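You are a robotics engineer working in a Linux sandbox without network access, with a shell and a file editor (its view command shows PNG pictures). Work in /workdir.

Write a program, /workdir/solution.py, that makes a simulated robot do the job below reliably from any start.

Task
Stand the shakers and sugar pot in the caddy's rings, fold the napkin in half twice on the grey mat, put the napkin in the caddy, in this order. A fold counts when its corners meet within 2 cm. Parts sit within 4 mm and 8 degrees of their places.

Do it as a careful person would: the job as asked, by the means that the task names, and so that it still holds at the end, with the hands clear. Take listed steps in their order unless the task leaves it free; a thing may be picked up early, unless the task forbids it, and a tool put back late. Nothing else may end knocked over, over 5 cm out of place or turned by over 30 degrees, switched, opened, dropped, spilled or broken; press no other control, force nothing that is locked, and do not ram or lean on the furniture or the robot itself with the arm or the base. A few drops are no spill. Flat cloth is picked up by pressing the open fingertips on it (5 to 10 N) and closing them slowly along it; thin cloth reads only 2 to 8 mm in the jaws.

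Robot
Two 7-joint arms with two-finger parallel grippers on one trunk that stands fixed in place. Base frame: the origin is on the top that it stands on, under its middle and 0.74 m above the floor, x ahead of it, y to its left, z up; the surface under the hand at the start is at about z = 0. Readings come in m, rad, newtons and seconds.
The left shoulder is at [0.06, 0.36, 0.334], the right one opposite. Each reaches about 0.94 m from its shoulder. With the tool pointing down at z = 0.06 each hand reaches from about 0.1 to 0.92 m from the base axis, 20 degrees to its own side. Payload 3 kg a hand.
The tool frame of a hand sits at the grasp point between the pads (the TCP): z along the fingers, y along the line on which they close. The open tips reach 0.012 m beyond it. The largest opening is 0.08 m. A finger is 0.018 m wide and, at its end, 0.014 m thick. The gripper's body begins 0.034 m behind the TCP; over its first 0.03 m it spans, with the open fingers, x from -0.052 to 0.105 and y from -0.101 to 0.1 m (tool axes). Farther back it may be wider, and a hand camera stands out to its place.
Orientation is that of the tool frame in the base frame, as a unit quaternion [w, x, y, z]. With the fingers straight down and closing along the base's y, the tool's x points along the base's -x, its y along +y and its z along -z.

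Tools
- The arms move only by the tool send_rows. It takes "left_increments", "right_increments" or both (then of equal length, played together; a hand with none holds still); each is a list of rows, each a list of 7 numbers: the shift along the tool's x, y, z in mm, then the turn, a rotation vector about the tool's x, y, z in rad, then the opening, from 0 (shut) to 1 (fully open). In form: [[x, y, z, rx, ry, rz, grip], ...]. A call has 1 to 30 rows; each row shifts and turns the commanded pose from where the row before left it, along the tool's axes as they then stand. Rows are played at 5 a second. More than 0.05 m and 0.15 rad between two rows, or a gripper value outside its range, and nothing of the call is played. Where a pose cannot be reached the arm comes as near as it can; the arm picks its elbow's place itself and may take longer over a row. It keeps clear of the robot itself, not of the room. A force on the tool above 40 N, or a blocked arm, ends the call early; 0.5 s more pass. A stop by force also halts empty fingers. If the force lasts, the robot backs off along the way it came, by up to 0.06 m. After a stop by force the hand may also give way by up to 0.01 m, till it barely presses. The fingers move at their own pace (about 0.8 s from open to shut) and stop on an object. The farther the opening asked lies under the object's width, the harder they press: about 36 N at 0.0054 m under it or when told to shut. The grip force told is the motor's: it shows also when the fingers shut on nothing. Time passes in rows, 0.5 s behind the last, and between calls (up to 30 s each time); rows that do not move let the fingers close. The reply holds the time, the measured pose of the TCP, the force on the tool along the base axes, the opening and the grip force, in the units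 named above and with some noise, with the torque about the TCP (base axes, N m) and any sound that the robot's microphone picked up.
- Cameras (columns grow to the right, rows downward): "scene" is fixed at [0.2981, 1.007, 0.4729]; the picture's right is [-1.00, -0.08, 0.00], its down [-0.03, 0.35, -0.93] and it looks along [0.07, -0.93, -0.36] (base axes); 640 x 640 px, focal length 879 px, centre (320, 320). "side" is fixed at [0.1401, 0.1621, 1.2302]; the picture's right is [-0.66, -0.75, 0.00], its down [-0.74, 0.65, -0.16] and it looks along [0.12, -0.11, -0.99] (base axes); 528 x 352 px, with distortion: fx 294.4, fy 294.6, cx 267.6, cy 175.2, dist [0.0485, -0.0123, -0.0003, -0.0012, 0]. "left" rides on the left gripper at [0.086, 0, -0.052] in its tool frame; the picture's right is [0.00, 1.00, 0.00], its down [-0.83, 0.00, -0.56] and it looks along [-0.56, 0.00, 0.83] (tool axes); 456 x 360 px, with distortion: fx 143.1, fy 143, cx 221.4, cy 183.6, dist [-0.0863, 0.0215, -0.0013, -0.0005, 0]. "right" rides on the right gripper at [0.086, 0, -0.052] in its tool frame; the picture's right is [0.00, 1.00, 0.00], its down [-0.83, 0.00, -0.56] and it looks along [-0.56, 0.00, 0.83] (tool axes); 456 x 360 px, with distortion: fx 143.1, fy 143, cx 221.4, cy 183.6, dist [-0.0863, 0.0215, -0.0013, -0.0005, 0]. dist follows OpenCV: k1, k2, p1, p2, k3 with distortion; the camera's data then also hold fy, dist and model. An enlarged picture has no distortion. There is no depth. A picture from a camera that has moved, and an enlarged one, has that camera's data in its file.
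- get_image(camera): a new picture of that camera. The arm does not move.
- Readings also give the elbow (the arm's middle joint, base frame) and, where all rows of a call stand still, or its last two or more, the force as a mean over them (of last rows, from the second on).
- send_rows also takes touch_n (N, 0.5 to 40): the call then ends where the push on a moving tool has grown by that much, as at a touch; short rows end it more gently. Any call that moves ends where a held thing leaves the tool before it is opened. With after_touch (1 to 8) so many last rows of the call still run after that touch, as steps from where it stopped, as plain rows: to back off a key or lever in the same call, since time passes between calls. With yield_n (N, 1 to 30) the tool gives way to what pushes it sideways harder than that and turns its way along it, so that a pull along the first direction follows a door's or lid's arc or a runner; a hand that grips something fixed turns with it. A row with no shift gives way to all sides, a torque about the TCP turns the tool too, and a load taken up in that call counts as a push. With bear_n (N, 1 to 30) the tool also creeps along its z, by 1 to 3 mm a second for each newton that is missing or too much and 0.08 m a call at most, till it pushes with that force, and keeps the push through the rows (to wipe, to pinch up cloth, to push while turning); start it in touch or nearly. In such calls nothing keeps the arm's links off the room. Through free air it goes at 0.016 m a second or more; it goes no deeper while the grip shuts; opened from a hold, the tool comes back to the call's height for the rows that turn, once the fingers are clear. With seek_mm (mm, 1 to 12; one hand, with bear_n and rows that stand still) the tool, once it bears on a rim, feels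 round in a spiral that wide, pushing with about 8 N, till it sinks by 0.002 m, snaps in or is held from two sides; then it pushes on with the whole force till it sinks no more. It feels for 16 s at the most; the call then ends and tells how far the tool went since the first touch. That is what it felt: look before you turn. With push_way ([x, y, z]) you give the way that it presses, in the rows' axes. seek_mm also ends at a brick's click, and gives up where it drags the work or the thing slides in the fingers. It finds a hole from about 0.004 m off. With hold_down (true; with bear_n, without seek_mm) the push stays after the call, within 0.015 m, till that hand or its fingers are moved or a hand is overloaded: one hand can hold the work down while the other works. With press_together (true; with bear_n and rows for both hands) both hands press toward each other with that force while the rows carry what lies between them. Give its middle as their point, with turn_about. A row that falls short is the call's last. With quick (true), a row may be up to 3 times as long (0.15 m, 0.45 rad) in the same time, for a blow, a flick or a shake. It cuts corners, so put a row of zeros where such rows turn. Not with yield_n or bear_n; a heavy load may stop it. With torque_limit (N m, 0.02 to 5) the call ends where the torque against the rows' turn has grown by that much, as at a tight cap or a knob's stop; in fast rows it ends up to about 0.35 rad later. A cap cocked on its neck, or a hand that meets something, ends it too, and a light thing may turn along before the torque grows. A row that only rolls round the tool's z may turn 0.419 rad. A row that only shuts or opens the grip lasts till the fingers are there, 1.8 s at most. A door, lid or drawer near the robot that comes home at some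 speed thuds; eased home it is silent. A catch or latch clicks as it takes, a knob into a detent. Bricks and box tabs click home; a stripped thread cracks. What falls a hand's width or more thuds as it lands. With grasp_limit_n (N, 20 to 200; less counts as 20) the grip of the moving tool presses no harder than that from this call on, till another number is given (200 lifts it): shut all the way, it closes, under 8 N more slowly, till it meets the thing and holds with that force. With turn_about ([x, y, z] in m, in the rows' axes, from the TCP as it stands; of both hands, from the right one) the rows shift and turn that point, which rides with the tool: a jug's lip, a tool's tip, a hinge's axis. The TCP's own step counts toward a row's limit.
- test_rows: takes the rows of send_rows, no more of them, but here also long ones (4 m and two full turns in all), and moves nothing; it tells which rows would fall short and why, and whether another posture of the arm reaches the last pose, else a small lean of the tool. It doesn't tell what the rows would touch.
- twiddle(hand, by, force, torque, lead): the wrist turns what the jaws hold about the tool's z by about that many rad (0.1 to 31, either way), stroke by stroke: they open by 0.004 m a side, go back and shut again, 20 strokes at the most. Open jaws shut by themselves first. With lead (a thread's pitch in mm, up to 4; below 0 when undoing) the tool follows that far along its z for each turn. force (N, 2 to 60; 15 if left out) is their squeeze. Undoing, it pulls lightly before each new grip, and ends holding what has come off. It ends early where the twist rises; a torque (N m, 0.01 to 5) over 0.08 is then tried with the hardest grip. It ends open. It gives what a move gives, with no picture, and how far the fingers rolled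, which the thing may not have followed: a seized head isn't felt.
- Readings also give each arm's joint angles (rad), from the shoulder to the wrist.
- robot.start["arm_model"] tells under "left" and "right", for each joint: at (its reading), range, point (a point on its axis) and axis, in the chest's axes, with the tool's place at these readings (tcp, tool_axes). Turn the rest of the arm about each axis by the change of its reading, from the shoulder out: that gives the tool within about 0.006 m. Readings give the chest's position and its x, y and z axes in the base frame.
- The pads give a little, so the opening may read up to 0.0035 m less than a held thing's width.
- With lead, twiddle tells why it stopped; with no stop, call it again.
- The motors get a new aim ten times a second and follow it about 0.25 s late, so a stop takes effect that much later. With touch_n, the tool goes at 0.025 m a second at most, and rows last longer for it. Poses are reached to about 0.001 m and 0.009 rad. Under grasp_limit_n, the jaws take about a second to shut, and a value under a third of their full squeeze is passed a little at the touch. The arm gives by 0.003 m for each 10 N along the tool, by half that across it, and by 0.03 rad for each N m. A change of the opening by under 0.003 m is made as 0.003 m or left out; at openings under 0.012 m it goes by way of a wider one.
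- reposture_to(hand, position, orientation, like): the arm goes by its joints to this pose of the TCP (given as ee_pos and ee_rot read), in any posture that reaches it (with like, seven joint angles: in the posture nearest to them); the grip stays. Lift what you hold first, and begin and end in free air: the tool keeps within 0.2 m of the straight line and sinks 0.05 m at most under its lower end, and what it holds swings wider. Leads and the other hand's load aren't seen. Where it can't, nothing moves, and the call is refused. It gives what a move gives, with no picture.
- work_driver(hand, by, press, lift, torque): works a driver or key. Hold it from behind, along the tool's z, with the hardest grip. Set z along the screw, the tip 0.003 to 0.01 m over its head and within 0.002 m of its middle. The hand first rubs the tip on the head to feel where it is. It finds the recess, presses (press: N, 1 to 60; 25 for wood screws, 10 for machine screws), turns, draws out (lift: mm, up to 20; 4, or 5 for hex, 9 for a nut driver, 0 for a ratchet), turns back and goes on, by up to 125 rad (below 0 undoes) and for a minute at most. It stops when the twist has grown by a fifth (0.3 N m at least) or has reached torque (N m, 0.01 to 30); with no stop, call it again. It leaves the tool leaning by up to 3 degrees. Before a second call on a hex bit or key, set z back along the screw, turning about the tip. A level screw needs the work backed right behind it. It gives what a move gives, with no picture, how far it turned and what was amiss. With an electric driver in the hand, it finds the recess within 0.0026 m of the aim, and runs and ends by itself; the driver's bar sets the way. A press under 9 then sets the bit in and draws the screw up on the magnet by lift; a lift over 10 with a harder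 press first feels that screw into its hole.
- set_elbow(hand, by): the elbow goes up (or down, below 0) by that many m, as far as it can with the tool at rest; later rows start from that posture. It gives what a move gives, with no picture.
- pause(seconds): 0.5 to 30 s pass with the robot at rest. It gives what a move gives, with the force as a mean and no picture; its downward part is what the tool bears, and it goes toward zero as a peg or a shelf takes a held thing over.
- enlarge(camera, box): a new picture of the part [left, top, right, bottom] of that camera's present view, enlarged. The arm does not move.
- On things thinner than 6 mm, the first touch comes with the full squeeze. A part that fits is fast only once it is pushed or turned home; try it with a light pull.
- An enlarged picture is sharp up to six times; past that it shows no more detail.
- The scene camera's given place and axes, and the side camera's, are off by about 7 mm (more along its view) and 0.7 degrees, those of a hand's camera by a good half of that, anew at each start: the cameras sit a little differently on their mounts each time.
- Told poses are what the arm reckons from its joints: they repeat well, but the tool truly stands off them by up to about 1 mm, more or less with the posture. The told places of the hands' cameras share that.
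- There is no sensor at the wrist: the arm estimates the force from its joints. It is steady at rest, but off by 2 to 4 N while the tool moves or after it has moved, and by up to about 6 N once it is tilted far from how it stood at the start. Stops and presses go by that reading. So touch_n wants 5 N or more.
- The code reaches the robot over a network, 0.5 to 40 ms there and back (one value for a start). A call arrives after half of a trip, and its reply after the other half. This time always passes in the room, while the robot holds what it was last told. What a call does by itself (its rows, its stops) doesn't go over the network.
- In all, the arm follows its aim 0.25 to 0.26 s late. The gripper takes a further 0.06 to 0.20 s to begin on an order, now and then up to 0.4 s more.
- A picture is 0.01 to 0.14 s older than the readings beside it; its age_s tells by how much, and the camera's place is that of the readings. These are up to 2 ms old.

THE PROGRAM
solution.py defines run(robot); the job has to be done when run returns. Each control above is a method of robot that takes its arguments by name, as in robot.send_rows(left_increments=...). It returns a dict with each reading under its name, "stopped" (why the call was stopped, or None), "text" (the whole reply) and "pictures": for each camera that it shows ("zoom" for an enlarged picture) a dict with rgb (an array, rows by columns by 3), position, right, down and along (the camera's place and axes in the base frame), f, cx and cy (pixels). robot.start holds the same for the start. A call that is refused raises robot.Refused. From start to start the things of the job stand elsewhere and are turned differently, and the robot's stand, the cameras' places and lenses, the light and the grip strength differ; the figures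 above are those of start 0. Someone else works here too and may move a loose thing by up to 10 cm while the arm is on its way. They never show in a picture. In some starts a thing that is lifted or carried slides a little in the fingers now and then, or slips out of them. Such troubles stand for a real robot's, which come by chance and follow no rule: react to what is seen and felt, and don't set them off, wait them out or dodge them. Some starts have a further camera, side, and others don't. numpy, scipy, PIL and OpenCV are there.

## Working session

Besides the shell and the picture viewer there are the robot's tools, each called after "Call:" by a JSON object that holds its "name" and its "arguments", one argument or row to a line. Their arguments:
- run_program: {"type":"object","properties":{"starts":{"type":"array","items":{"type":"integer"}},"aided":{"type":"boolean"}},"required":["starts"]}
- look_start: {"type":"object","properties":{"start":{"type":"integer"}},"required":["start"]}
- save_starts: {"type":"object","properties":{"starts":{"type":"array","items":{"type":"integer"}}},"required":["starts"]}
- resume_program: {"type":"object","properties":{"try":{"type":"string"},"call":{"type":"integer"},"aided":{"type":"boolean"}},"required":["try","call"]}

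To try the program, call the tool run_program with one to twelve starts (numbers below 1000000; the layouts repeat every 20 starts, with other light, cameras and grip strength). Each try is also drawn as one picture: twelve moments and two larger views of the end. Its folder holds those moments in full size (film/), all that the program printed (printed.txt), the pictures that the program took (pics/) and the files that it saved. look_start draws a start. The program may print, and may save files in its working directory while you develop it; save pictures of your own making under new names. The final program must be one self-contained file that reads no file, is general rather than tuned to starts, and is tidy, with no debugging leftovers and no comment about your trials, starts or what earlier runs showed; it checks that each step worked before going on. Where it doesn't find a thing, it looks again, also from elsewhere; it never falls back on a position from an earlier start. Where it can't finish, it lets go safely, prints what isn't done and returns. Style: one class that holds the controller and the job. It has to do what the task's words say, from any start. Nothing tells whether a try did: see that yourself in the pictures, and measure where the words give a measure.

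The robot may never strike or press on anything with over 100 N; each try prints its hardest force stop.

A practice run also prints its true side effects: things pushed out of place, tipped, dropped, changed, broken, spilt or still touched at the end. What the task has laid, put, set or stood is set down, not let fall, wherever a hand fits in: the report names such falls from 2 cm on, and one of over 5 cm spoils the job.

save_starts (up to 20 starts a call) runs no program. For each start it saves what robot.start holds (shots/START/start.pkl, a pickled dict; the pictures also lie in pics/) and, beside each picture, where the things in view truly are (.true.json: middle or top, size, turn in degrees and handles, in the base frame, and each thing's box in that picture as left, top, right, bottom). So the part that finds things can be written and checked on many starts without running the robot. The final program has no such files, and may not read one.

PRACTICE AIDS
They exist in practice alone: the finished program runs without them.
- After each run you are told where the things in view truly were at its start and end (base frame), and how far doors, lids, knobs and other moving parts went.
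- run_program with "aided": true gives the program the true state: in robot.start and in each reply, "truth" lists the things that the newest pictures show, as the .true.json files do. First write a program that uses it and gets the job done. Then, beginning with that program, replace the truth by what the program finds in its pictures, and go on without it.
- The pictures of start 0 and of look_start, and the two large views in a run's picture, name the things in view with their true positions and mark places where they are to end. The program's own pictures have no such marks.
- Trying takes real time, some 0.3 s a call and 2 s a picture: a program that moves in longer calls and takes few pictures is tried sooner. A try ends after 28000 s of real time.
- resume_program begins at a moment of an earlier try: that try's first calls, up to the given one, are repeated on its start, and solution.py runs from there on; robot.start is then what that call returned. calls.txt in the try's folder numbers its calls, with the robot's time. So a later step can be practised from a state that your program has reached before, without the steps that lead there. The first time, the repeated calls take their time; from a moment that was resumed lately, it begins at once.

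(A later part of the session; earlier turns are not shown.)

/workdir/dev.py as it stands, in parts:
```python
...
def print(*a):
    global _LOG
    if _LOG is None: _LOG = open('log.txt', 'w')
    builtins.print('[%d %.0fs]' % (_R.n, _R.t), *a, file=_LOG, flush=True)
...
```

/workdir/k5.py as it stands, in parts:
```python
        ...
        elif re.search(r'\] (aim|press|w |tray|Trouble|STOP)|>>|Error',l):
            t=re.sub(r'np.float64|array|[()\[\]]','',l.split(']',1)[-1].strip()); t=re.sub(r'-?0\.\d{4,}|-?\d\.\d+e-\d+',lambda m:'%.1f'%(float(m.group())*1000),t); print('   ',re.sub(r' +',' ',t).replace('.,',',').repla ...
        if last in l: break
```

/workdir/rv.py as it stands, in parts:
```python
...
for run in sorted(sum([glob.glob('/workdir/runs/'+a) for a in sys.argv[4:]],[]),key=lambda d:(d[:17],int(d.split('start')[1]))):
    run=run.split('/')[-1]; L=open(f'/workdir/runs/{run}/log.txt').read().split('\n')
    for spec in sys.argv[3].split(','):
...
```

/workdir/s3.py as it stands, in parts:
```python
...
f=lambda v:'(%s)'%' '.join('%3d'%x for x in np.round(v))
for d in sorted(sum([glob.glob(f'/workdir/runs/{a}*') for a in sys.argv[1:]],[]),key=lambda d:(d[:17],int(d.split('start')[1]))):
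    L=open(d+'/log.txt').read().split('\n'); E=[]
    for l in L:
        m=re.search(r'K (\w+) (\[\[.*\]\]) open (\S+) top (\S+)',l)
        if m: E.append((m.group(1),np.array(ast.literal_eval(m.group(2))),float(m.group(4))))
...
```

Call:
{"name": "run_program", "arguments": {
  "starts": [0,2,3,4,5,6,7,8,9,10,11,12],
  "aided": true
}}

```text
start 0: the program ran to its end; ended at 249 s after 132 calls; force stops 0; side effects: none; picture: runs/094_start0/film.png
truly, at the start (base frame, m): shaker middle [0.137, 0.21, 0.037], turned 102.0 degrees; shaker middle [0.464, 0.287, 0.037], turned 108.0 degrees; sugar pot middle [0.249, 0.316, 0.037], turned 91.0 degrees; napkin middle [0.276, 0.108, 0.014], its own corners [[0.219, 0.187, 0.001], [0.19, 0.031, 0.001], [0.351, 0.022, 0.001], [0.353, 0.205, 0.001]], 30% lying open; grey mat top [0.4, -0.285, 0.0], turned 90.0 degrees; caddy top [0.575, 0.125, 0.005], turned 90.0 degrees; caddy middle [0.544, 0.125, 0.013], turned 90.0 degrees
truly, at the end (base frame, m): shaker middle [0.137, 0.21, 0.037], turned 102.0 degrees; shaker middle [0.464, 0.287, 0.037], turned 108.0 degrees; sugar pot middle [0.249, 0.316, 0.037], turned 91.0 degrees; napkin middle [0.59, 0.134, 0.017], its own corners [[0.551, 0.073, 0.014], [0.55, 0.08, 0.014], [0.552, 0.093, 0.006], [0.53, 0.055, 0.013]], 17% lying open; grey mat top [0.4, -0.285, 0.0], turned 90.0 degrees; caddy top [0.575, 0.125, 0.005], turned 90.0 degrees; caddy middle [0.544, 0.125, 0.013], turned 90.0 degrees

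start 2: the program ran to its end; ended at 267 s after 140 calls; force stops 0; side effects: none; picture: runs/094_start2/film.png
truly, at the start (base frame, m): shaker middle [0.093, 0.122, 0.037], turned 121.0 degrees; shaker middle [0.362, 0.236, 0.037], turned 91.0 degrees; sugar pot middle [0.284, 0.255, 0.037], turned 125.0 degrees; napkin middle [0.276, 0.108, 0.014], its own corners [[0.219, 0.187, 0.001], [0.19, 0.031, 0.001], [0.351, 0.022, 0.001], [0.353, 0.205, 0.001]], 30% lying open; grey mat top [0.4, -0.285, 0.0], turned 90.0 degrees; caddy top [0.575, 0.125, 0.005], turned 90.0 degrees; caddy middle [0.544, 0.125, 0.013], turned 90.0 degrees
truly, at the end (base frame, m): shaker middle [0.093, 0.122, 0.037], turned 121.0 degrees; shaker middle [0.362, 0.236, 0.037], turned 91.0 degrees; sugar pot middle [0.284, 0.255, 0.037], turned 125.0 degrees; napkin middle [0.586, 0.138, 0.017], its own corners [[0.559, 0.059, 0.006], [0.546, 0.067, 0.006], [0.545, 0.051, 0.006], [0.55, 0.069, 0.014]], 18% lying open; grey mat top [0.4, -0.285, 0.0], turned 90.0 degrees; caddy top [0.575, 0.125, 0.005], turned 90.0 degrees; caddy middle [0.544, 0.125, 0.013], turned 90.0 degrees

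start 3: the program ran to its end; ended at 249 s after 137 calls; force stops 0; side effects: none; picture: runs/094_start3/film.png
truly, at the start (base frame, m): shaker middle [0.132, 0.166, 0.037], turned 78.0 degrees; shaker middle [0.346, 0.255, 0.037], turned 122.0 degrees; sugar pot middle [0.369, 0.358, 0.037], turned 122.0 degrees; napkin middle [0.276, 0.108, 0.014], its own corners [[0.219, 0.187, 0.001], [0.19, 0.031, 0.001], [0.351, 0.022, 0.001], [0.353, 0.205, 0.001]], 30% lying open; grey mat top [0.4, -0.285, 0.0], turned 90.0 degrees; caddy top [0.575, 0.125, 0.005], turned 90.0 degrees; caddy middle [0.544, 0.125, 0.013], turned 90.0 degrees
truly, at the end (base frame, m): shaker middle [0.132, 0.166, 0.037], turned 78.0 degrees; shaker middle [0.346, 0.255, 0.037], turned 122.0 degrees; sugar pot middle [0.369, 0.358, 0.037], turned 122.0 degrees; napkin middle [0.589, 0.128, 0.015], its own corners [[0.543, 0.045, 0.006], [0.542, 0.048, 0.007], [0.542, 0.044, 0.006], [0.553, 0.053, 0.01]], 19% lying open; grey mat top [0.4, -0.285, 0.0], turned 90.0 degrees; caddy top [0.575, 0.125, 0.005], turned 90.0 degrees; caddy middle [0.544, 0.125, 0.013], turned 90.0 degrees

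start 4: the program ran to its end; ended at 267 s after 139 calls; force stops 0; side effects: none; picture: runs/094_start4/film.png
truly, at the start (base frame, m): shaker middle [0.144, 0.21, 0.037], turned 123.0 degrees; shaker middle [0.272, 0.238, 0.037], turned 83.0 degrees; sugar pot middle [0.324, 0.335, 0.037], turned 128.0 degrees; napkin middle [0.276, 0.108, 0.014], its own corners [[0.219, 0.187, 0.001], [0.19, 0.031, 0.001], [0.351, 0.022, 0.001], [0.353, 0.205, 0.001]], 30% lying open; grey mat top [0.4, -0.285, 0.0], turned 90.0 degrees; caddy top [0.575, 0.125, 0.005], turned 90.0 degrees; caddy middle [0.544, 0.125, 0.013], turned 90.0 degrees
truly, at the end (base frame, m): shaker middle [0.144, 0.21, 0.037], turned 123.0 degrees; shaker middle [0.272, 0.238, 0.037], turned 83.0 degrees; sugar pot middle [0.324, 0.335, 0.037], turned 128.0 degrees; napkin middle [0.584, 0.132, 0.017], its own corners [[0.544, 0.042, 0.006], [0.533, 0.059, 0.006], [0.538, 0.044, 0.006], [0.541, 0.074, 0.013]], 17% lying open; grey mat top [0.4, -0.285, 0.0], turned 90.0 degrees; caddy top [0.575, 0.125, 0.005], turned 90.0 degrees; caddy middle [0.544, 0.125, 0.013], turned 90.0 degrees

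start 5: the program ran to its end; ended at 253 s after 139 calls; force stops 0; side effects: none; picture: runs/094_start5/film.png
truly, at the start (base frame, m): shaker middle [0.239, 0.242, 0.037], turned 112.0 degrees; shaker middle [0.349, 0.246, 0.037], turned 105.0 degrees; sugar pot middle [0.331, 0.344, 0.037], turned 70.0 degrees; napkin middle [0.276, 0.108, 0.014], its own corners [[0.219, 0.187, 0.001], [0.19, 0.031, 0.001], [0.351, 0.022, 0.001], [0.353, 0.205, 0.001]], 30% lying open; grey mat top [0.4, -0.285, 0.0], turned 90.0 degrees; caddy top [0.575, 0.125, 0.005], turned 90.0 degrees; caddy middle [0.544, 0.125, 0.013], turned 90.0 degrees
truly, at the end (base frame, m): shaker middle [0.239, 0.242, 0.037], turned 112.0 degrees; shaker middle [0.349, 0.246, 0.037], turned 105.0 degrees; sugar pot middle [0.331, 0.344, 0.037], turned 70.0 degrees; napkin middle [0.584, 0.13, 0.016], its own corners [[0.539, 0.052, 0.011], [0.539, 0.05, 0.012], [0.541, 0.045, 0.014], [0.531, 0.077, 0.006]], 17% lying open; grey mat top [0.4, -0.285, 0.0], turned 90.0 degrees; caddy top [0.575, 0.125, 0.005], turned 90.0 degrees; caddy middle [0.544, 0.125, 0.013], turned 90.0 degrees

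start 6: the program ran to its end; ended at 262 s after 143 calls; force stops 0; side effects: none; picture: runs/094_start6/film.png
truly, at the start (base frame, m): shaker middle [0.125, 0.162, 0.037], turned 93.0 degrees; shaker middle [0.314, 0.233, 0.037], turned 103.0 degrees; sugar pot middle [0.402, 0.348, 0.037], turned 111.0 degrees; napkin middle [0.276, 0.108, 0.014], its own corners [[0.219, 0.187, 0.001], [0.19, 0.031, 0.001], [0.351, 0.022, 0.001], [0.353, 0.205, 0.001]], 30% lying open; grey mat top [0.4, -0.285, 0.0], turned 90.0 degrees; caddy top [0.575, 0.125, 0.005], turned 90.0 degrees; caddy middle [0.544, 0.125, 0.013], turned 90.0 degrees
truly, at the end (base frame, m): shaker middle [0.125, 0.162, 0.037], turned 93.0 degrees; shaker middle [0.314, 0.233, 0.037], turned 103.0 degrees; sugar pot middle [0.402, 0.348, 0.037], turned 111.0 degrees; napkin middle [0.587, 0.13, 0.016], its own corners [[0.542, 0.061, 0.006], [0.539, 0.064, 0.006], [0.539, 0.047, 0.006], [0.552, 0.07, 0.014]], 17% lying open; grey mat top [0.4, -0.285, 0.0], turned 90.0 degrees; caddy top [0.575, 0.125, 0.005], turned 90.0 degrees; caddy middle [0.544, 0.125, 0.013], turned 90.0 degrees

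start 7: the program ran to its end; ended at 218 s after 113 calls; force stops 0; side effects: none; picture: runs/094_start7/film.png
truly, at the start (base frame, m): shaker middle [0.125, 0.198, 0.037], turned 65.0 degrees; shaker middle [0.417, 0.291, 0.037], turned 123.0 degrees; sugar pot middle [0.284, 0.267, 0.037], turned 100.0 degrees; napkin middle [0.276, 0.108, 0.014], its own corners [[0.219, 0.187, 0.001], [0.19, 0.031, 0.001], [0.351, 0.022, 0.001], [0.353, 0.205, 0.001]], 30% lying open; grey mat top [0.4, -0.285, 0.0], turned 90.0 degrees; caddy top [0.575, 0.125, 0.005], turned 90.0 degrees; caddy middle [0.544, 0.125, 0.013], turned 90.0 degrees
truly, at the end (base frame, m): shaker middle [0.125, 0.198, 0.037], turned 65.0 degrees; shaker middle [0.417, 0.291, 0.037], turned 123.0 degrees; sugar pot middle [0.284, 0.267, 0.037], turned 100.0 degrees; napkin middle [0.459, -0.196, 0.003], its own corners [[0.299, -0.305, 0.01], [0.292, -0.276, 0.006], [0.628, -0.261, 0.003], [0.62, -0.264, 0.005]], 51% lying open; grey mat top [0.4, -0.285, 0.0], turned 90.0 degrees; caddy top [0.575, 0.125, 0.005], turned 90.0 degrees; caddy middle [0.544, 0.125, 0.013], turned 90.0 degrees
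EXC RuntimeError: the napkin isn't where it was

start 8: the program ran to its end; ended at 270 s after 142 calls; force stops 0; side effects: none; picture: runs/094_start8/film.png
truly, at the start (base frame, m): shaker middle [0.129, 0.158, 0.037], turned 82.0 degrees; shaker middle [0.294, 0.255, 0.037], turned 126.0 degrees; sugar pot middle [0.411, 0.356, 0.037], turned 107.0 degrees; napkin middle [0.276, 0.108, 0.014], its own corners [[0.219, 0.187, 0.001], [0.19, 0.031, 0.001], [0.351, 0.022, 0.001], [0.353, 0.205, 0.001]], 30% lying open; grey mat top [0.4, -0.285, 0.0], turned 90.0 degrees; caddy top [0.575, 0.125, 0.005], turned 90.0 degrees; caddy middle [0.544, 0.125, 0.013], turned 90.0 degrees
truly, at the end (base frame, m): shaker middle [0.129, 0.158, 0.037], turned 82.0 degrees; shaker middle [0.294, 0.255, 0.037], turned 126.0 degrees; sugar pot middle [0.411, 0.356, 0.037], turned 107.0 degrees; napkin middle [0.59, 0.13, 0.017], its own corners [[0.563, 0.062, 0.006], [0.541, 0.065, 0.006], [0.54, 0.054, 0.006], [0.551, 0.058, 0.008]], 17% lying open; grey mat top [0.4, -0.285, 0.0], turned 90.0 degrees; caddy top [0.575, 0.125, 0.005], turned 90.0 degrees; caddy middle [0.544, 0.125, 0.013], turned 90.0 degrees

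start 9: the program ran to its end; ended at 248 s after 134 calls; force stops 0; side effects: none; picture: runs/094_start9/film.png
truly, at the start (base frame, m): shaker middle [0.17, 0.244, 0.037], turned 77.0 degrees; shaker middle [0.234, 0.257, 0.037], turned 87.0 degrees; sugar pot middle [0.266, 0.326, 0.037], turned 115.0 degrees; napkin middle [0.276, 0.108, 0.014], its own corners [[0.219, 0.187, 0.001], [0.19, 0.031, 0.001], [0.351, 0.022, 0.001], [0.353, 0.205, 0.001]], 30% lying open; grey mat top [0.4, -0.285, 0.0], turned 90.0 degrees; caddy top [0.575, 0.125, 0.005], turned 90.0 degrees; caddy middle [0.544, 0.125, 0.013], turned 90.0 degrees
truly, at the end (base frame, m): shaker middle [0.17, 0.244, 0.037], turned 77.0 degrees; shaker middle [0.234, 0.257, 0.037], turned 87.0 degrees; sugar pot middle [0.266, 0.326, 0.037], turned 115.0 degrees; napkin middle [0.579, 0.134, 0.014], its own corners [[0.587, 0.049, 0.006], [0.553, 0.056, 0.007], [0.492, 0.086, 0.006], [0.499, 0.098, 0.008]], 22% lying open; grey mat top [0.4, -0.285, 0.0], turned 90.0 degrees; caddy top [0.575, 0.125, 0.005], turned 90.0 degrees; caddy middle [0.544, 0.125, 0.013], turned 90.0 degrees

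start 10: the program ran to its end; ended at 268 s after 143 calls; force stops 0; side effects: none; picture: runs/094_start10/film.png
truly, at the start (base frame, m): shaker middle [0.123, 0.161, 0.037], turned 78.0 degrees; shaker middle [0.363, 0.246, 0.037], turned 99.0 degrees; sugar pot middle [0.377, 0.341, 0.037], turned 104.0 degrees; napkin middle [0.276, 0.108, 0.014], its own corners [[0.219, 0.187, 0.001], [0.19, 0.031, 0.001], [0.351, 0.022, 0.001], [0.353, 0.205, 0.001]], 30% lying open; grey mat top [0.4, -0.285, 0.0], turned 90.0 degrees; caddy top [0.575, 0.125, 0.005], turned 90.0 degrees; caddy middle [0.544, 0.125, 0.013], turned 90.0 degrees
truly, at the end (base frame, m): shaker middle [0.123, 0.161, 0.037], turned 78.0 degrees; shaker middle [0.363, 0.246, 0.037], turned 99.0 degrees; sugar pot middle [0.377, 0.341, 0.037], turned 104.0 degrees; napkin middle [0.585, 0.128, 0.015], its own corners [[0.559, 0.045, 0.01], [0.539, 0.047, 0.006], [0.539, 0.044, 0.006], [0.531, 0.074, 0.013]], 18% lying open; grey mat top [0.4, -0.285, 0.0], turned 90.0 degrees; caddy top [0.575, 0.125, 0.005], turned 90.0 degrees; caddy middle [0.544, 0.125, 0.013], turned 90.0 degrees

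start 11: the program ran to its end; ended at 160 s after 87 calls; force stops 0; side effects: none; picture: runs/094_start11/film.png
truly, at the start (base frame, m): shaker middle [0.244, 0.311, 0.037], turned 69.0 degrees; shaker middle [0.311, 0.247, 0.037], turned 105.0 degrees; sugar pot middle [0.321, 0.332, 0.037], turned 118.0 degrees; napkin middle [0.276, 0.108, 0.014], its own corners [[0.219, 0.187, 0.001], [0.19, 0.031, 0.001], [0.351, 0.022, 0.001], [0.353, 0.205, 0.001]], 30% lying open; grey mat top [0.4, -0.285, 0.0], turned 90.0 degrees; caddy top [0.575, 0.125, 0.005], turned 90.0 degrees; caddy middle [0.544, 0.125, 0.013], turned 90.0 degrees
truly, at the end (base frame, m): shaker middle [0.244, 0.311, 0.037], turned 69.0 degrees; shaker middle [0.311, 0.247, 0.037], turned 105.0 degrees; sugar pot middle [0.321, 0.332, 0.037], turned 118.0 degrees; napkin middle [0.43, -0.196, 0.003], its own corners [[0.258, -0.28, 0.01], [0.263, -0.269, 0.013], [0.588, -0.274, 0.012], [0.594, -0.272, 0.007]], 51% lying open; grey mat top [0.4, -0.285, 0.0], turned 90.0 degrees; caddy top [0.575, 0.125, 0.005], turned 90.0 degrees; caddy middle [0.544, 0.125, 0.013], turned 90.0 degrees
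EXC RuntimeError: the napkin isn't where it was

start 12: the program ran to its end; ended at 265 s after 142 calls; force stops 0; side effects: none; picture: runs/094_start12/film.png
truly, at the start (base frame, m): shaker middle [0.131, 0.253, 0.037], turned 100.0 degrees; shaker middle [0.294, 0.264, 0.037], turned 99.0 degrees; sugar pot middle [0.385, 0.342, 0.037], turned 108.0 degrees; napkin middle [0.276, 0.108, 0.014], its own corners [[0.219, 0.187, 0.001], [0.19, 0.031, 0.001], [0.351, 0.022, 0.001], [0.353, 0.205, 0.001]], 30% lying open; grey mat top [0.4, -0.285, 0.0], turned 90.0 degrees; caddy top [0.575, 0.125, 0.005], turned 90.0 degrees; caddy middle [0.544, 0.125, 0.013], turned 90.0 degrees
truly, at the end (base frame, m): shaker middle [0.131, 0.253, 0.037], turned 100.0 degrees; shaker middle [0.294, 0.264, 0.037], turned 99.0 degrees; sugar pot middle [0.385, 0.342, 0.037], turned 108.0 degrees; napkin middle [0.589, 0.131, 0.017], its own corners [[0.555, 0.044, 0.006], [0.541, 0.058, 0.006], [0.545, 0.044, 0.006], [0.626, 0.18, 0.026]], 18% lying open; grey mat top [0.4, -0.285, 0.0], turned 90.0 degrees; caddy top [0.575, 0.125, 0.005], turned 90.0 degrees; caddy middle [0.544, 0.125, 0.013], turned 90.0 degrees
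```

```bash
cd /workdir && python3 st.py 094 -p; python3 s3.py 094; python3 s2.py 094; python3 rv.py 6 300 seen1,seen2:0 '094*'
```

```text
0 2 33: n4 p(-18 1 -13)(40 -14 12) F1(3 36 13)(-7 7 16) p(-9 -14 30)(6 -20 1) |(4 6 1)(-17 15 0)(-11 -19 11) 36 |(-1 7 0)(1 20 -8)(-21 -18 -1) 44
2 4 33: n4 p(-26 22 -12)(41 -2 16) F1(0 7 -2)(-7 -17 7) p(-15 -28 12)(1 -18 -14) |(-1 9 0)(-1 -2 0)(7 15 14) 23 |(-13 8 0)(-14 -8 0)(-9 10 8) 20
3 2 46: n4 p(-20 1 -12)(34 14 -10) F1(2 8 2)(-2 -12 11) p(6 -19 4)(10 -26 -6) |(2 5 -1)(-2 8 -1)(11 14 6) 18 |(-1 3 1)(-1 -1 0)(10 8 4) 14
4 4 46: n4 p(-28 21 -13)(34 16 -11) F1(3 7 -1)(-10 -12 9) p(10 -44 3)(4 -28 -15) |(2 8 4)(1 2 4)(10 20 12) 25 |(-11 17 0)(-6 2 0)(-3 32 7) 32
5 2 33: n4 p(-21 1 -12)(33 17 -10) F1(2 9 4)(-14 -17 3) p(-6 -36 14)(7 -19 -12) |(1 5 -1)(4 10 -2)(2 29 4) 29 |(0 -2 1)(2 -7 3)(-8 25 -5) 34
6 4 33: n4 p(-28 21 -15)(36 14 -12) F1(1 7 -4)(-11 -23 4) p(-14 -32 14)(-1 -14 -12) |(-1 11 0)(-8 1 0)(3 20 14) 26 |(-3 3 0)(-3 -14 0)(10 9 8) 27
7 2 46: n5 p(-23 0 -14)(28 -3 12) F1(7 -29 4)(-8 -3 2) T1  the napkin isn't where it was
8 4 46: n4 p(-29 21 -15)(36 16 -6) F1(1 5 -2)(-5 -10 11) p(6 -21 9)(14 -30 -4) |(1 8 0)(-4 -2 0)(8 9 12) 20 |(-22 3 0)(-23 -8 0)(-12 -4 2) 24
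9 2 33: n4 p(-15 2 -13)(40 10 -1) F1(4 6 3)(-6 -14 4) p(9 -38 -8)(6 -21 -12) |(4 5 2)(-3 2 6)(6 17 9) 20 |(-34 7 1)(-95 37 0)(-88 49 2) 101
10 4 33: n4 p(-30 20 -14)(35 17 -3) F1(3 5 -1)(-20 -21 2) p(-1 -26 -4)(-1 -5 -15) |(1 6 0)(0 5 1)(4 31 15) 34 |(-20 2 -4)(-20 -1 -4)(-28 29 3) 40
11 2 46: n4 p(-16 0 -13)(32 16 -6) F1(5 11 3)(-6 -2 5) T1  the napkin isn't where it was
12 4 46: n4 p(-28 20 -14)(35 15 -12) F1(4 4 -2)(-9 -17 8) p(-8 -45 13)(20 -24 -12) |(2 7 0)(5 -2 0)(109 150 17) 186 |(-14 14 0)(-10 0 0)(71 136 20) 159
094  0 ids 1 2 top 37 B,C-aim (  0  -1   1) ( -3   1   1) lay (  1  -8) free ( -2  35  16) (-21  59  36) end (  1  41  23) ( -9   5  26)
094  2 ids 1 2 top 42 B,C-aim (  2  -2   1) ( -3   5   1) lay ( -2  -7) free (  4   9  14) (-11  52  40) end (  1  11   8) ( -5 -22   9)
094  3 ids 1 2 top 38 B,C-aim ( -2  -1   2) ( -3   5   1) lay (  2  -2) free ( -2  18  15) ( -9  -8  24) end ( -2  14  13) ( -4  -9  15)
094  4 ids 1 2 top 25 B,C-aim (  0   0   1) ( -3   2   1) lay ( -2  -7) free (  3  14  21) ( -6  50   4) end (  1  15   7) ( -6 -13  14)
094  5 ids 1 2 top 26 B,C-aim (  0   0   1) ( -4   4   1) lay ( -1  -8) free ( -4  32  14) (-12  56   9) end ( -3  14  14) (-14 -19   9)
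094  6 ids 1 2 top 33 B,C-aim ( -1   0   2) ( -1   4   1) lay (  2 -11) free (  2   7  12) (-17 -27   9) end (  3  11   6) ( -8 -24  12)
094  7 ids 0 3 top 36 B,C-aim ( -3   2   1) (  2   0  11) lay (  0   3) free (  0 -18  14) (-23   7   8) end (  4 -23  10) ( -7   2   5)
094  8 ids 1 2 top 35 B,C-aim ( -2   1   3) ( -1   6   1) lay ( -1  -5) free (  0  10  14) ( -5 -11  18) end ( -1  12   8) ( -3 -10  14)
094  9 ids 1 2 top 35 B,C-aim (  2   0   1) (  0   3   1) lay (  0  -7) free (  3  21  17) ( -9 -20  14) end (  2  12  14) ( -5 -17   6)
094 10 ids 1 2 top 33 B,C-aim ( -2   1   1) ( -3   8   1) lay ( -2 -10) free (  2  18  24) ( -4  54   9) end (  0   9   7) (-15 -23   6)
094 11 ids 1 2 top 36 B,C-aim (  1   0   1) ( -5   1   2) lay (  1  -7) free (  1  20  16) ( -8  -7  17) end (  2  13  13) ( -6  -6  12)
094 12 ids 1 2 top 34 B,C-aim (  0   2   1) ( -2   5   1) lay (  0  -6) free (  1   8  12) (-19   4  37) end (  1   9   8) ( -9 -18  14)
094  0 C,D-aim ( -9   7  26) ( -2   0  10) A,B-at ( -5  -2   9) (  0   7  13) moved ( -6 -10) C,D-at (-22  14   1) (-16 -20  12)
094  2 C,D-aim ( -7  -5   9) (  0  12   2) A,B-at ( -1  -3  10) (  0   3   8) moved (  6   2) C,D-at ( -1  -6   1) (  7  10  15)
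094  3 C,D-aim ( -3  -4  15) ( -1   8   4) A,B-at ( -3  -4  10) (  0   3  13) moved (  4  -1) C,D-at ( -4   5   4) (  8  11  11)
094  4 C,D-aim ( -8  -2  14) (  2  10   5) A,B-at ( -4  -3   8) ( -1   3   7) moved (  4   0) C,D-at ( -2  -2   5) (  6  16  13)
094  5 C,D-aim (-15  -9   9) ( -1   8   6) A,B-at ( -3 -13  10) ( -2  -4  14) moved (  7  -7) C,D-at (  1  -1   6) ( -1  18  12)
094  6 C,D-aim (-14  -4  12) ( -3  19   8) A,B-at (  0  -2  10) (  1   5   6) moved (  3  -2) C,D-at ( -7  -3   1) (  4  16  15)
094  8 C,D-aim ( -3  -4  14) (  2   6   3) A,B-at ( -2  -3  10) ( -1   2   8) moved (  5   0) C,D-at ( -6  -6   1) (  6   4  13)
094  9 C,D-aim ( -5  -8   6) (  1   6   2) A,B-at ( -3  -4  11) (  2   2  13) moved (  8  -4) C,D-at ( -6  -2  10) (  4  14  13)
094 10 C,D-aim (-17   1   6) (  3  22   4) A,B-at (  1  -4   8) (  4   1   7) moved (  5   0) C,D-at (  2   0   4) (  6  26  18)
```

View /workdir/v/m.png

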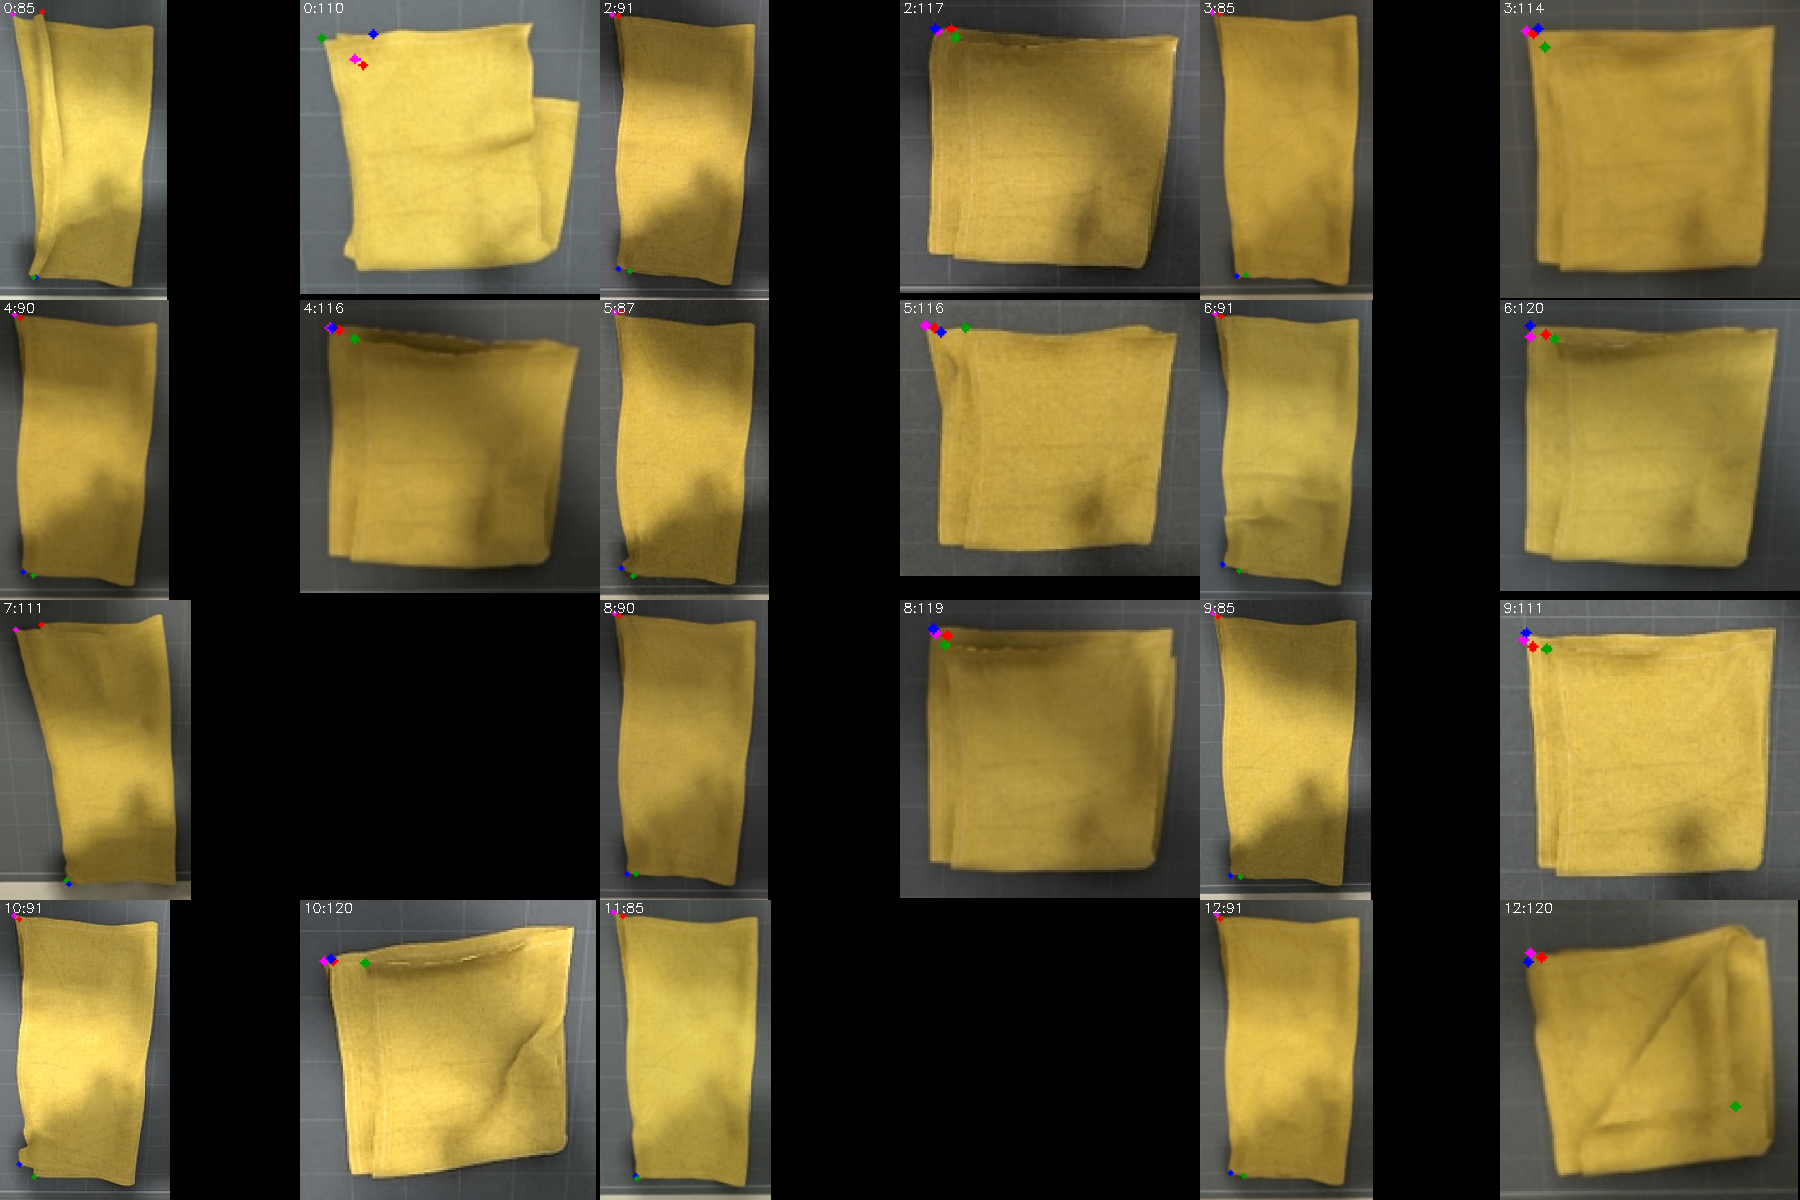

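```bash
cd /workdir && cat > s4.py <<'E'
# s4.py runs: transfer: corners A,B,C,D relative to the right TCP at each sub-step
import sys,glob,re,ast,numpy as np
f=lambda v:'(%s)'%' '.join('%d'%x for x in np.round(v))
for d in sorted(sum([glob.glob(f'/workdir/runs/{a}*') for a in sys.argv[1:]],[]),key=lambda d:(d[:17],int(d.split('start')[1]))):
    L=open(d+'/log.txt').read().split('\n'); E=[]
    for l in L:
        m=re.search(r'K (\w+) (\[\[.*\]\])',l)
        if m: E.append((m.group(1),np.array(ast.literal_eval(m.group(2)))))
        if '] tcp ' in l: E.append(('tcp',np.array(ast.literal_eval(l.split('tcp ')[1]))[1]*1000))
        if '] w pinch' in l or '] press' in l: E.append(('txt',l.split(']',1)[1]))
    tags=[e[0] for e in E]
    if 'air' not in tags: continue
    i=tags.index('seen2'); K=[e[1] for e in E[:i] if e[0]=='aimed'][-1]; o=np.argsort(K[:,0]); K1=[e[1] for e in E[:tags.index('seen1')] if e[0]=='mid'][-1]
    A,B=sorted(o[:2],key=lambda k:K1[k,2]); D,C=sorted(o[2:],key=lambda k:K1[k,2]); o=[A,B,C,D]
    print(d[14:],*[re.sub(r'-?\d\.\d+(e-\d+)?',lambda m:'%.1f'%(float(m.group())*(1000 if abs(float(m.group()))<.05 else 1)),e[1].replace('np.float64','')) for e in E[i:] if e[0]=='txt'])
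    T=None
    for j in range(i+1,len(E)):
        t,K=E[j]
        if t in('txt','tcp'): continue
        near=[E[k][1] for k in ((j+1,j+2,j+3,j-1) if t!='held' else (j-1,)) if k<len(E) and E[k][0]=='tcp']
        if near: T=near[0]
        print('   %-5s'%t,*[f(K[c]-[T[0],T[1],0 if t not in('air',) else T[2]]) for c in o],'%d'%np.linalg.norm(K[:,None]-K,axis=2).max())
E
python3 s4.py 094_start{2,3,4,6,8,9}; python3 rv.py 6 300 air,laid,seen2 094_start{2,3,8,9}
```

```text
094_start2  press [((17.0), 4.8, 0.4), ((16.5), 10.2, -9.0)]  w pinch [4.1, 7.0]
   aimed (-16 -10 1) (-17 -1 1) (-17 -12 1) (-9 5 15) 23
   held  (-23 -11 1) (-23 0 2) (-21 -13 1) (-14 5 7) 20
   air   (-4 -11 -42) (-9 0 -41) (-8 -11 -39) (-13 5 -23) 26
   laid  (-8 -7 6) (-18 1 5) (-24 -11 6) (-17 6 16) 20
   open  (-16 -1 6) (-31 6 6) (-36 -7 6) (-28 9 10) 20
   seen2 (-20 -3 6) (-33 5 6) (-34 -11 6) (-29 7 14) 20
094_start3  press [((17.1), 7.4, 0.3), ((16.8), 8.5, 47.0)]  w pinch [4.6, 8.1]
   aimed (-19 -18 5) (-17 -13 4) (-21 -10 4) (-8 -4 11) 18
   held  (-22 -19 1) (-22 -14 2) (-23 -14 2) (-11 -4 5) 19
   air   (-21 -17 -36) (-18 -11 -36) (-17 -13 -35) (-9 -4 -24) 21
   laid  (-27 -17 6) (-27 -11 7) (-26 -14 8) (-13 -4 8) 19
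   open  (-38 -15 6) (-39 -11 7) (-38 -15 8) (-26 -6 9) 15
   seen2 (-38 -15 6) (-39 -12 7) (-39 -16 6) (-28 -7 10) 14
094_start4  press [((17.1), 5.9, 0.4), ((16.3), 9.5, -16.0)]  w pinch [6.1, 4.8]
   aimed (-18 -13 1) (-16 -5 5) (-17 -11 5) (-8 7 13) 25
   held  (-20 -11 1) (-23 -6 2) (-14 -13 3) (-14 9 7) 22
   air   (-16 -13 -30) (-17 -7 -33) (-11 -15 -26) (-12 8 -22) 23
   laid  (-16 -16 6) (-22 -5 6) (-12 -16 6) (-15 8 17) 26
   open  (-35 -12 5) (-42 5 7) (-36 -11 6) (-34 19 13) 32
   seen2 (-35 -12 6) (-46 5 6) (-41 -10 6) (-38 20 13) 32
094_start6  press [((17.7), 5.7, 0.4), ((16.4), 7.3, 0.8)]  w pinch [4.8, 4.2]
   aimed (-11 -14 1) (-12 -3 1) (-19 -13 1) (-8 6 15) 26
   held  (-20 -11 1) (-22 0 2) (-22 -11 1) (-15 9 9) 22
   air   (-7 -8 -40) (-14 3 -36) (-13 -9 -34) (-14 10 -20) 27
   laid  (-21 -2 13) (-26 4 13) (-24 -10 8) (-16 8 18) 22
   open  (-36 6 6) (-40 8 6) (-38 -10 6) (-28 12 11) 24
   seen2 (-37 4 6) (-40 7 6) (-40 -10 6) (-27 13 14) 27
094_start8  press [((16.8), 4.2, 0.4), ((15.9), 9.2, 5.0)]  w pinch [7.8, 8.1]
   aimed (-15 -10 1) (-14 -2 1) (-19 -12 1) (-7 -1 13) 20
   held  (-22 -4 1) (-24 4 1) (-22 -9 1) (-14 1 8) 14
   air   (-10 -4 -38) (-8 3 -40) (-8 -8 -36) (-9 2 -24) 16
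   laid  (-10 -1 5) (-16 4 5) (-24 -6 7) (-14 1 15) 15
   open  (-16 5 6) (-38 9 6) (-38 -4 6) (-26 2 8) 23
   seen2 (-16 5 6) (-38 8 6) (-40 -3 6) (-28 1 8) 24
094_start9  press [((17.8), 7.5, 0.4), ((16.8), 11.1, 47.0)]  w pinch [3.9, 3.7]
   aimed (-17 -17 4) (-13 -12 6) (-20 -15 10) (-11 0 13) 20
   held  (-49 -11 7) (-33 -6 7) (-10 -16 16) (-25 2 15) 40
   air   (-10 -9 -68) (-15 -3 -48) (-13 -16 -16) (-26 4 -18) 54
   laid  (19 -13 5) (-10 -5 6) (-12 -16 7) (-27 2 13) 49
   open  (9 -10 6) (-25 -2 6) (-30 -17 6) (-40 3 9) 50
   seen2 (8 -10 6) (-26 -3 7) (-87 27 6) (-80 39 8) 101
```

View /workdir/v/m.png

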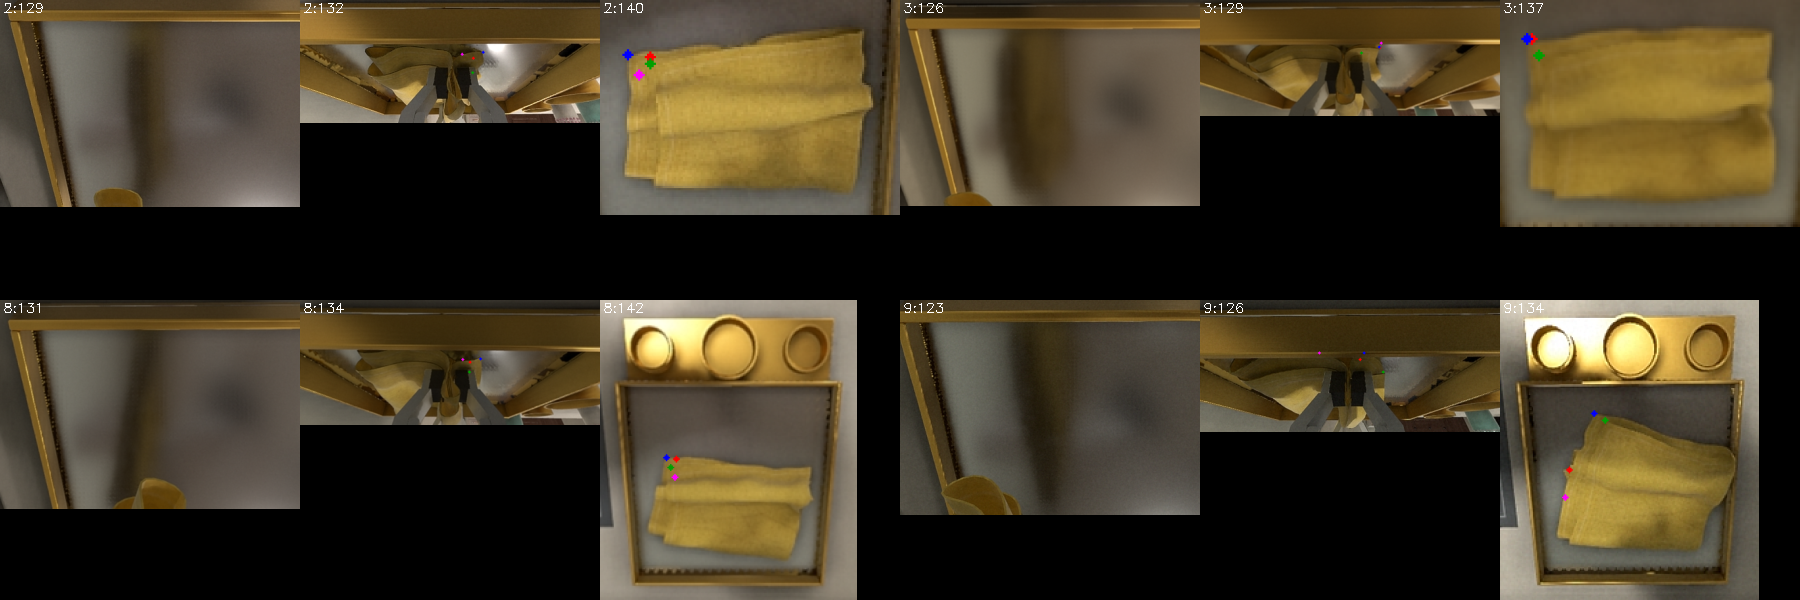

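```bash
cd /workdir && for s in 7 11; do tail -n 22 runs/094_start$s/log.txt | grep -v "^ \|Traceback" | cut -c1-200 | head -12; done; grep -h "aim left\|aim right" runs/094_start{2,3,4,5,6,8}/log.txt | sed 's/np.float64//g' | awk '{printf "%s %.3f %s | ", $4,$5,substr($6,1,6)} NR%6==0{print ""}'; python3 sv.py 6 250 0 094_start{7,0,4}
```

```text
[111 213s] shape 1 [[299, -309], [628, -265], [630, -99], [285, -134]] [-3. -1. 11.  8.] 0.973
[111 213s] KEEP
[113 218s]    pic left aim look
[113 218s] aim left None -0.01299999999999999
[113 218s] Trouble: the napkin isn't where it was
RuntimeError: the napkin isn't where it was

[85 155s] shape 1 [[258, -278], [596, -274], [613, -112], [260, -115]] [ 2. -4. 18. -5.] 0.973
[85 155s] KEEP
[87 160s]    pic left aim look
[87 160s] aim left None -0.009499999999999988
[87 160s] Trouble: the napkin isn't where it was
RuntimeError: the napkin isn't where it was

left 0.003 0.0025 | right -0.002 0.0040 | left 0.007 0.0010 | right 0.004 -0.007 | left 0.001 -0.007 | right 0.001 0.0005 | 
left 0.001 0.0005 | right -0.001 0.0035 | left 0.003 -0.005 | right -0.003 -0.008 | left 0.002 0.0020 | right -0.001 0.0015 | 
left 0.002 0.0005 | right 0.003 0.0030 | left -0.002 -0.001 | right -0.002 -0.005 | left -0.003 2.0816 | right 0.000 0.0010 | 
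left 0.002 0.0005 | right 0.000 0.0010 | left 0.003 0.0010 | right 0.001 2.0816 | left 0.001 -0.008 | right 0.001 -0.002 | 
left 0.001 2.0816 | right -0.001 0.0020 | left 0.012 -0.001 | right 0.008 -0.001 | left 0.003 -0.005 | right 0.001 0.0050 | 
left 0.000 -0.000 | right -0.000 0.0035 | left 0.000 -0.001 | right -0.003 -0.002 | left 0.003 -0.000 | right -0.001 0.0070 | 
```

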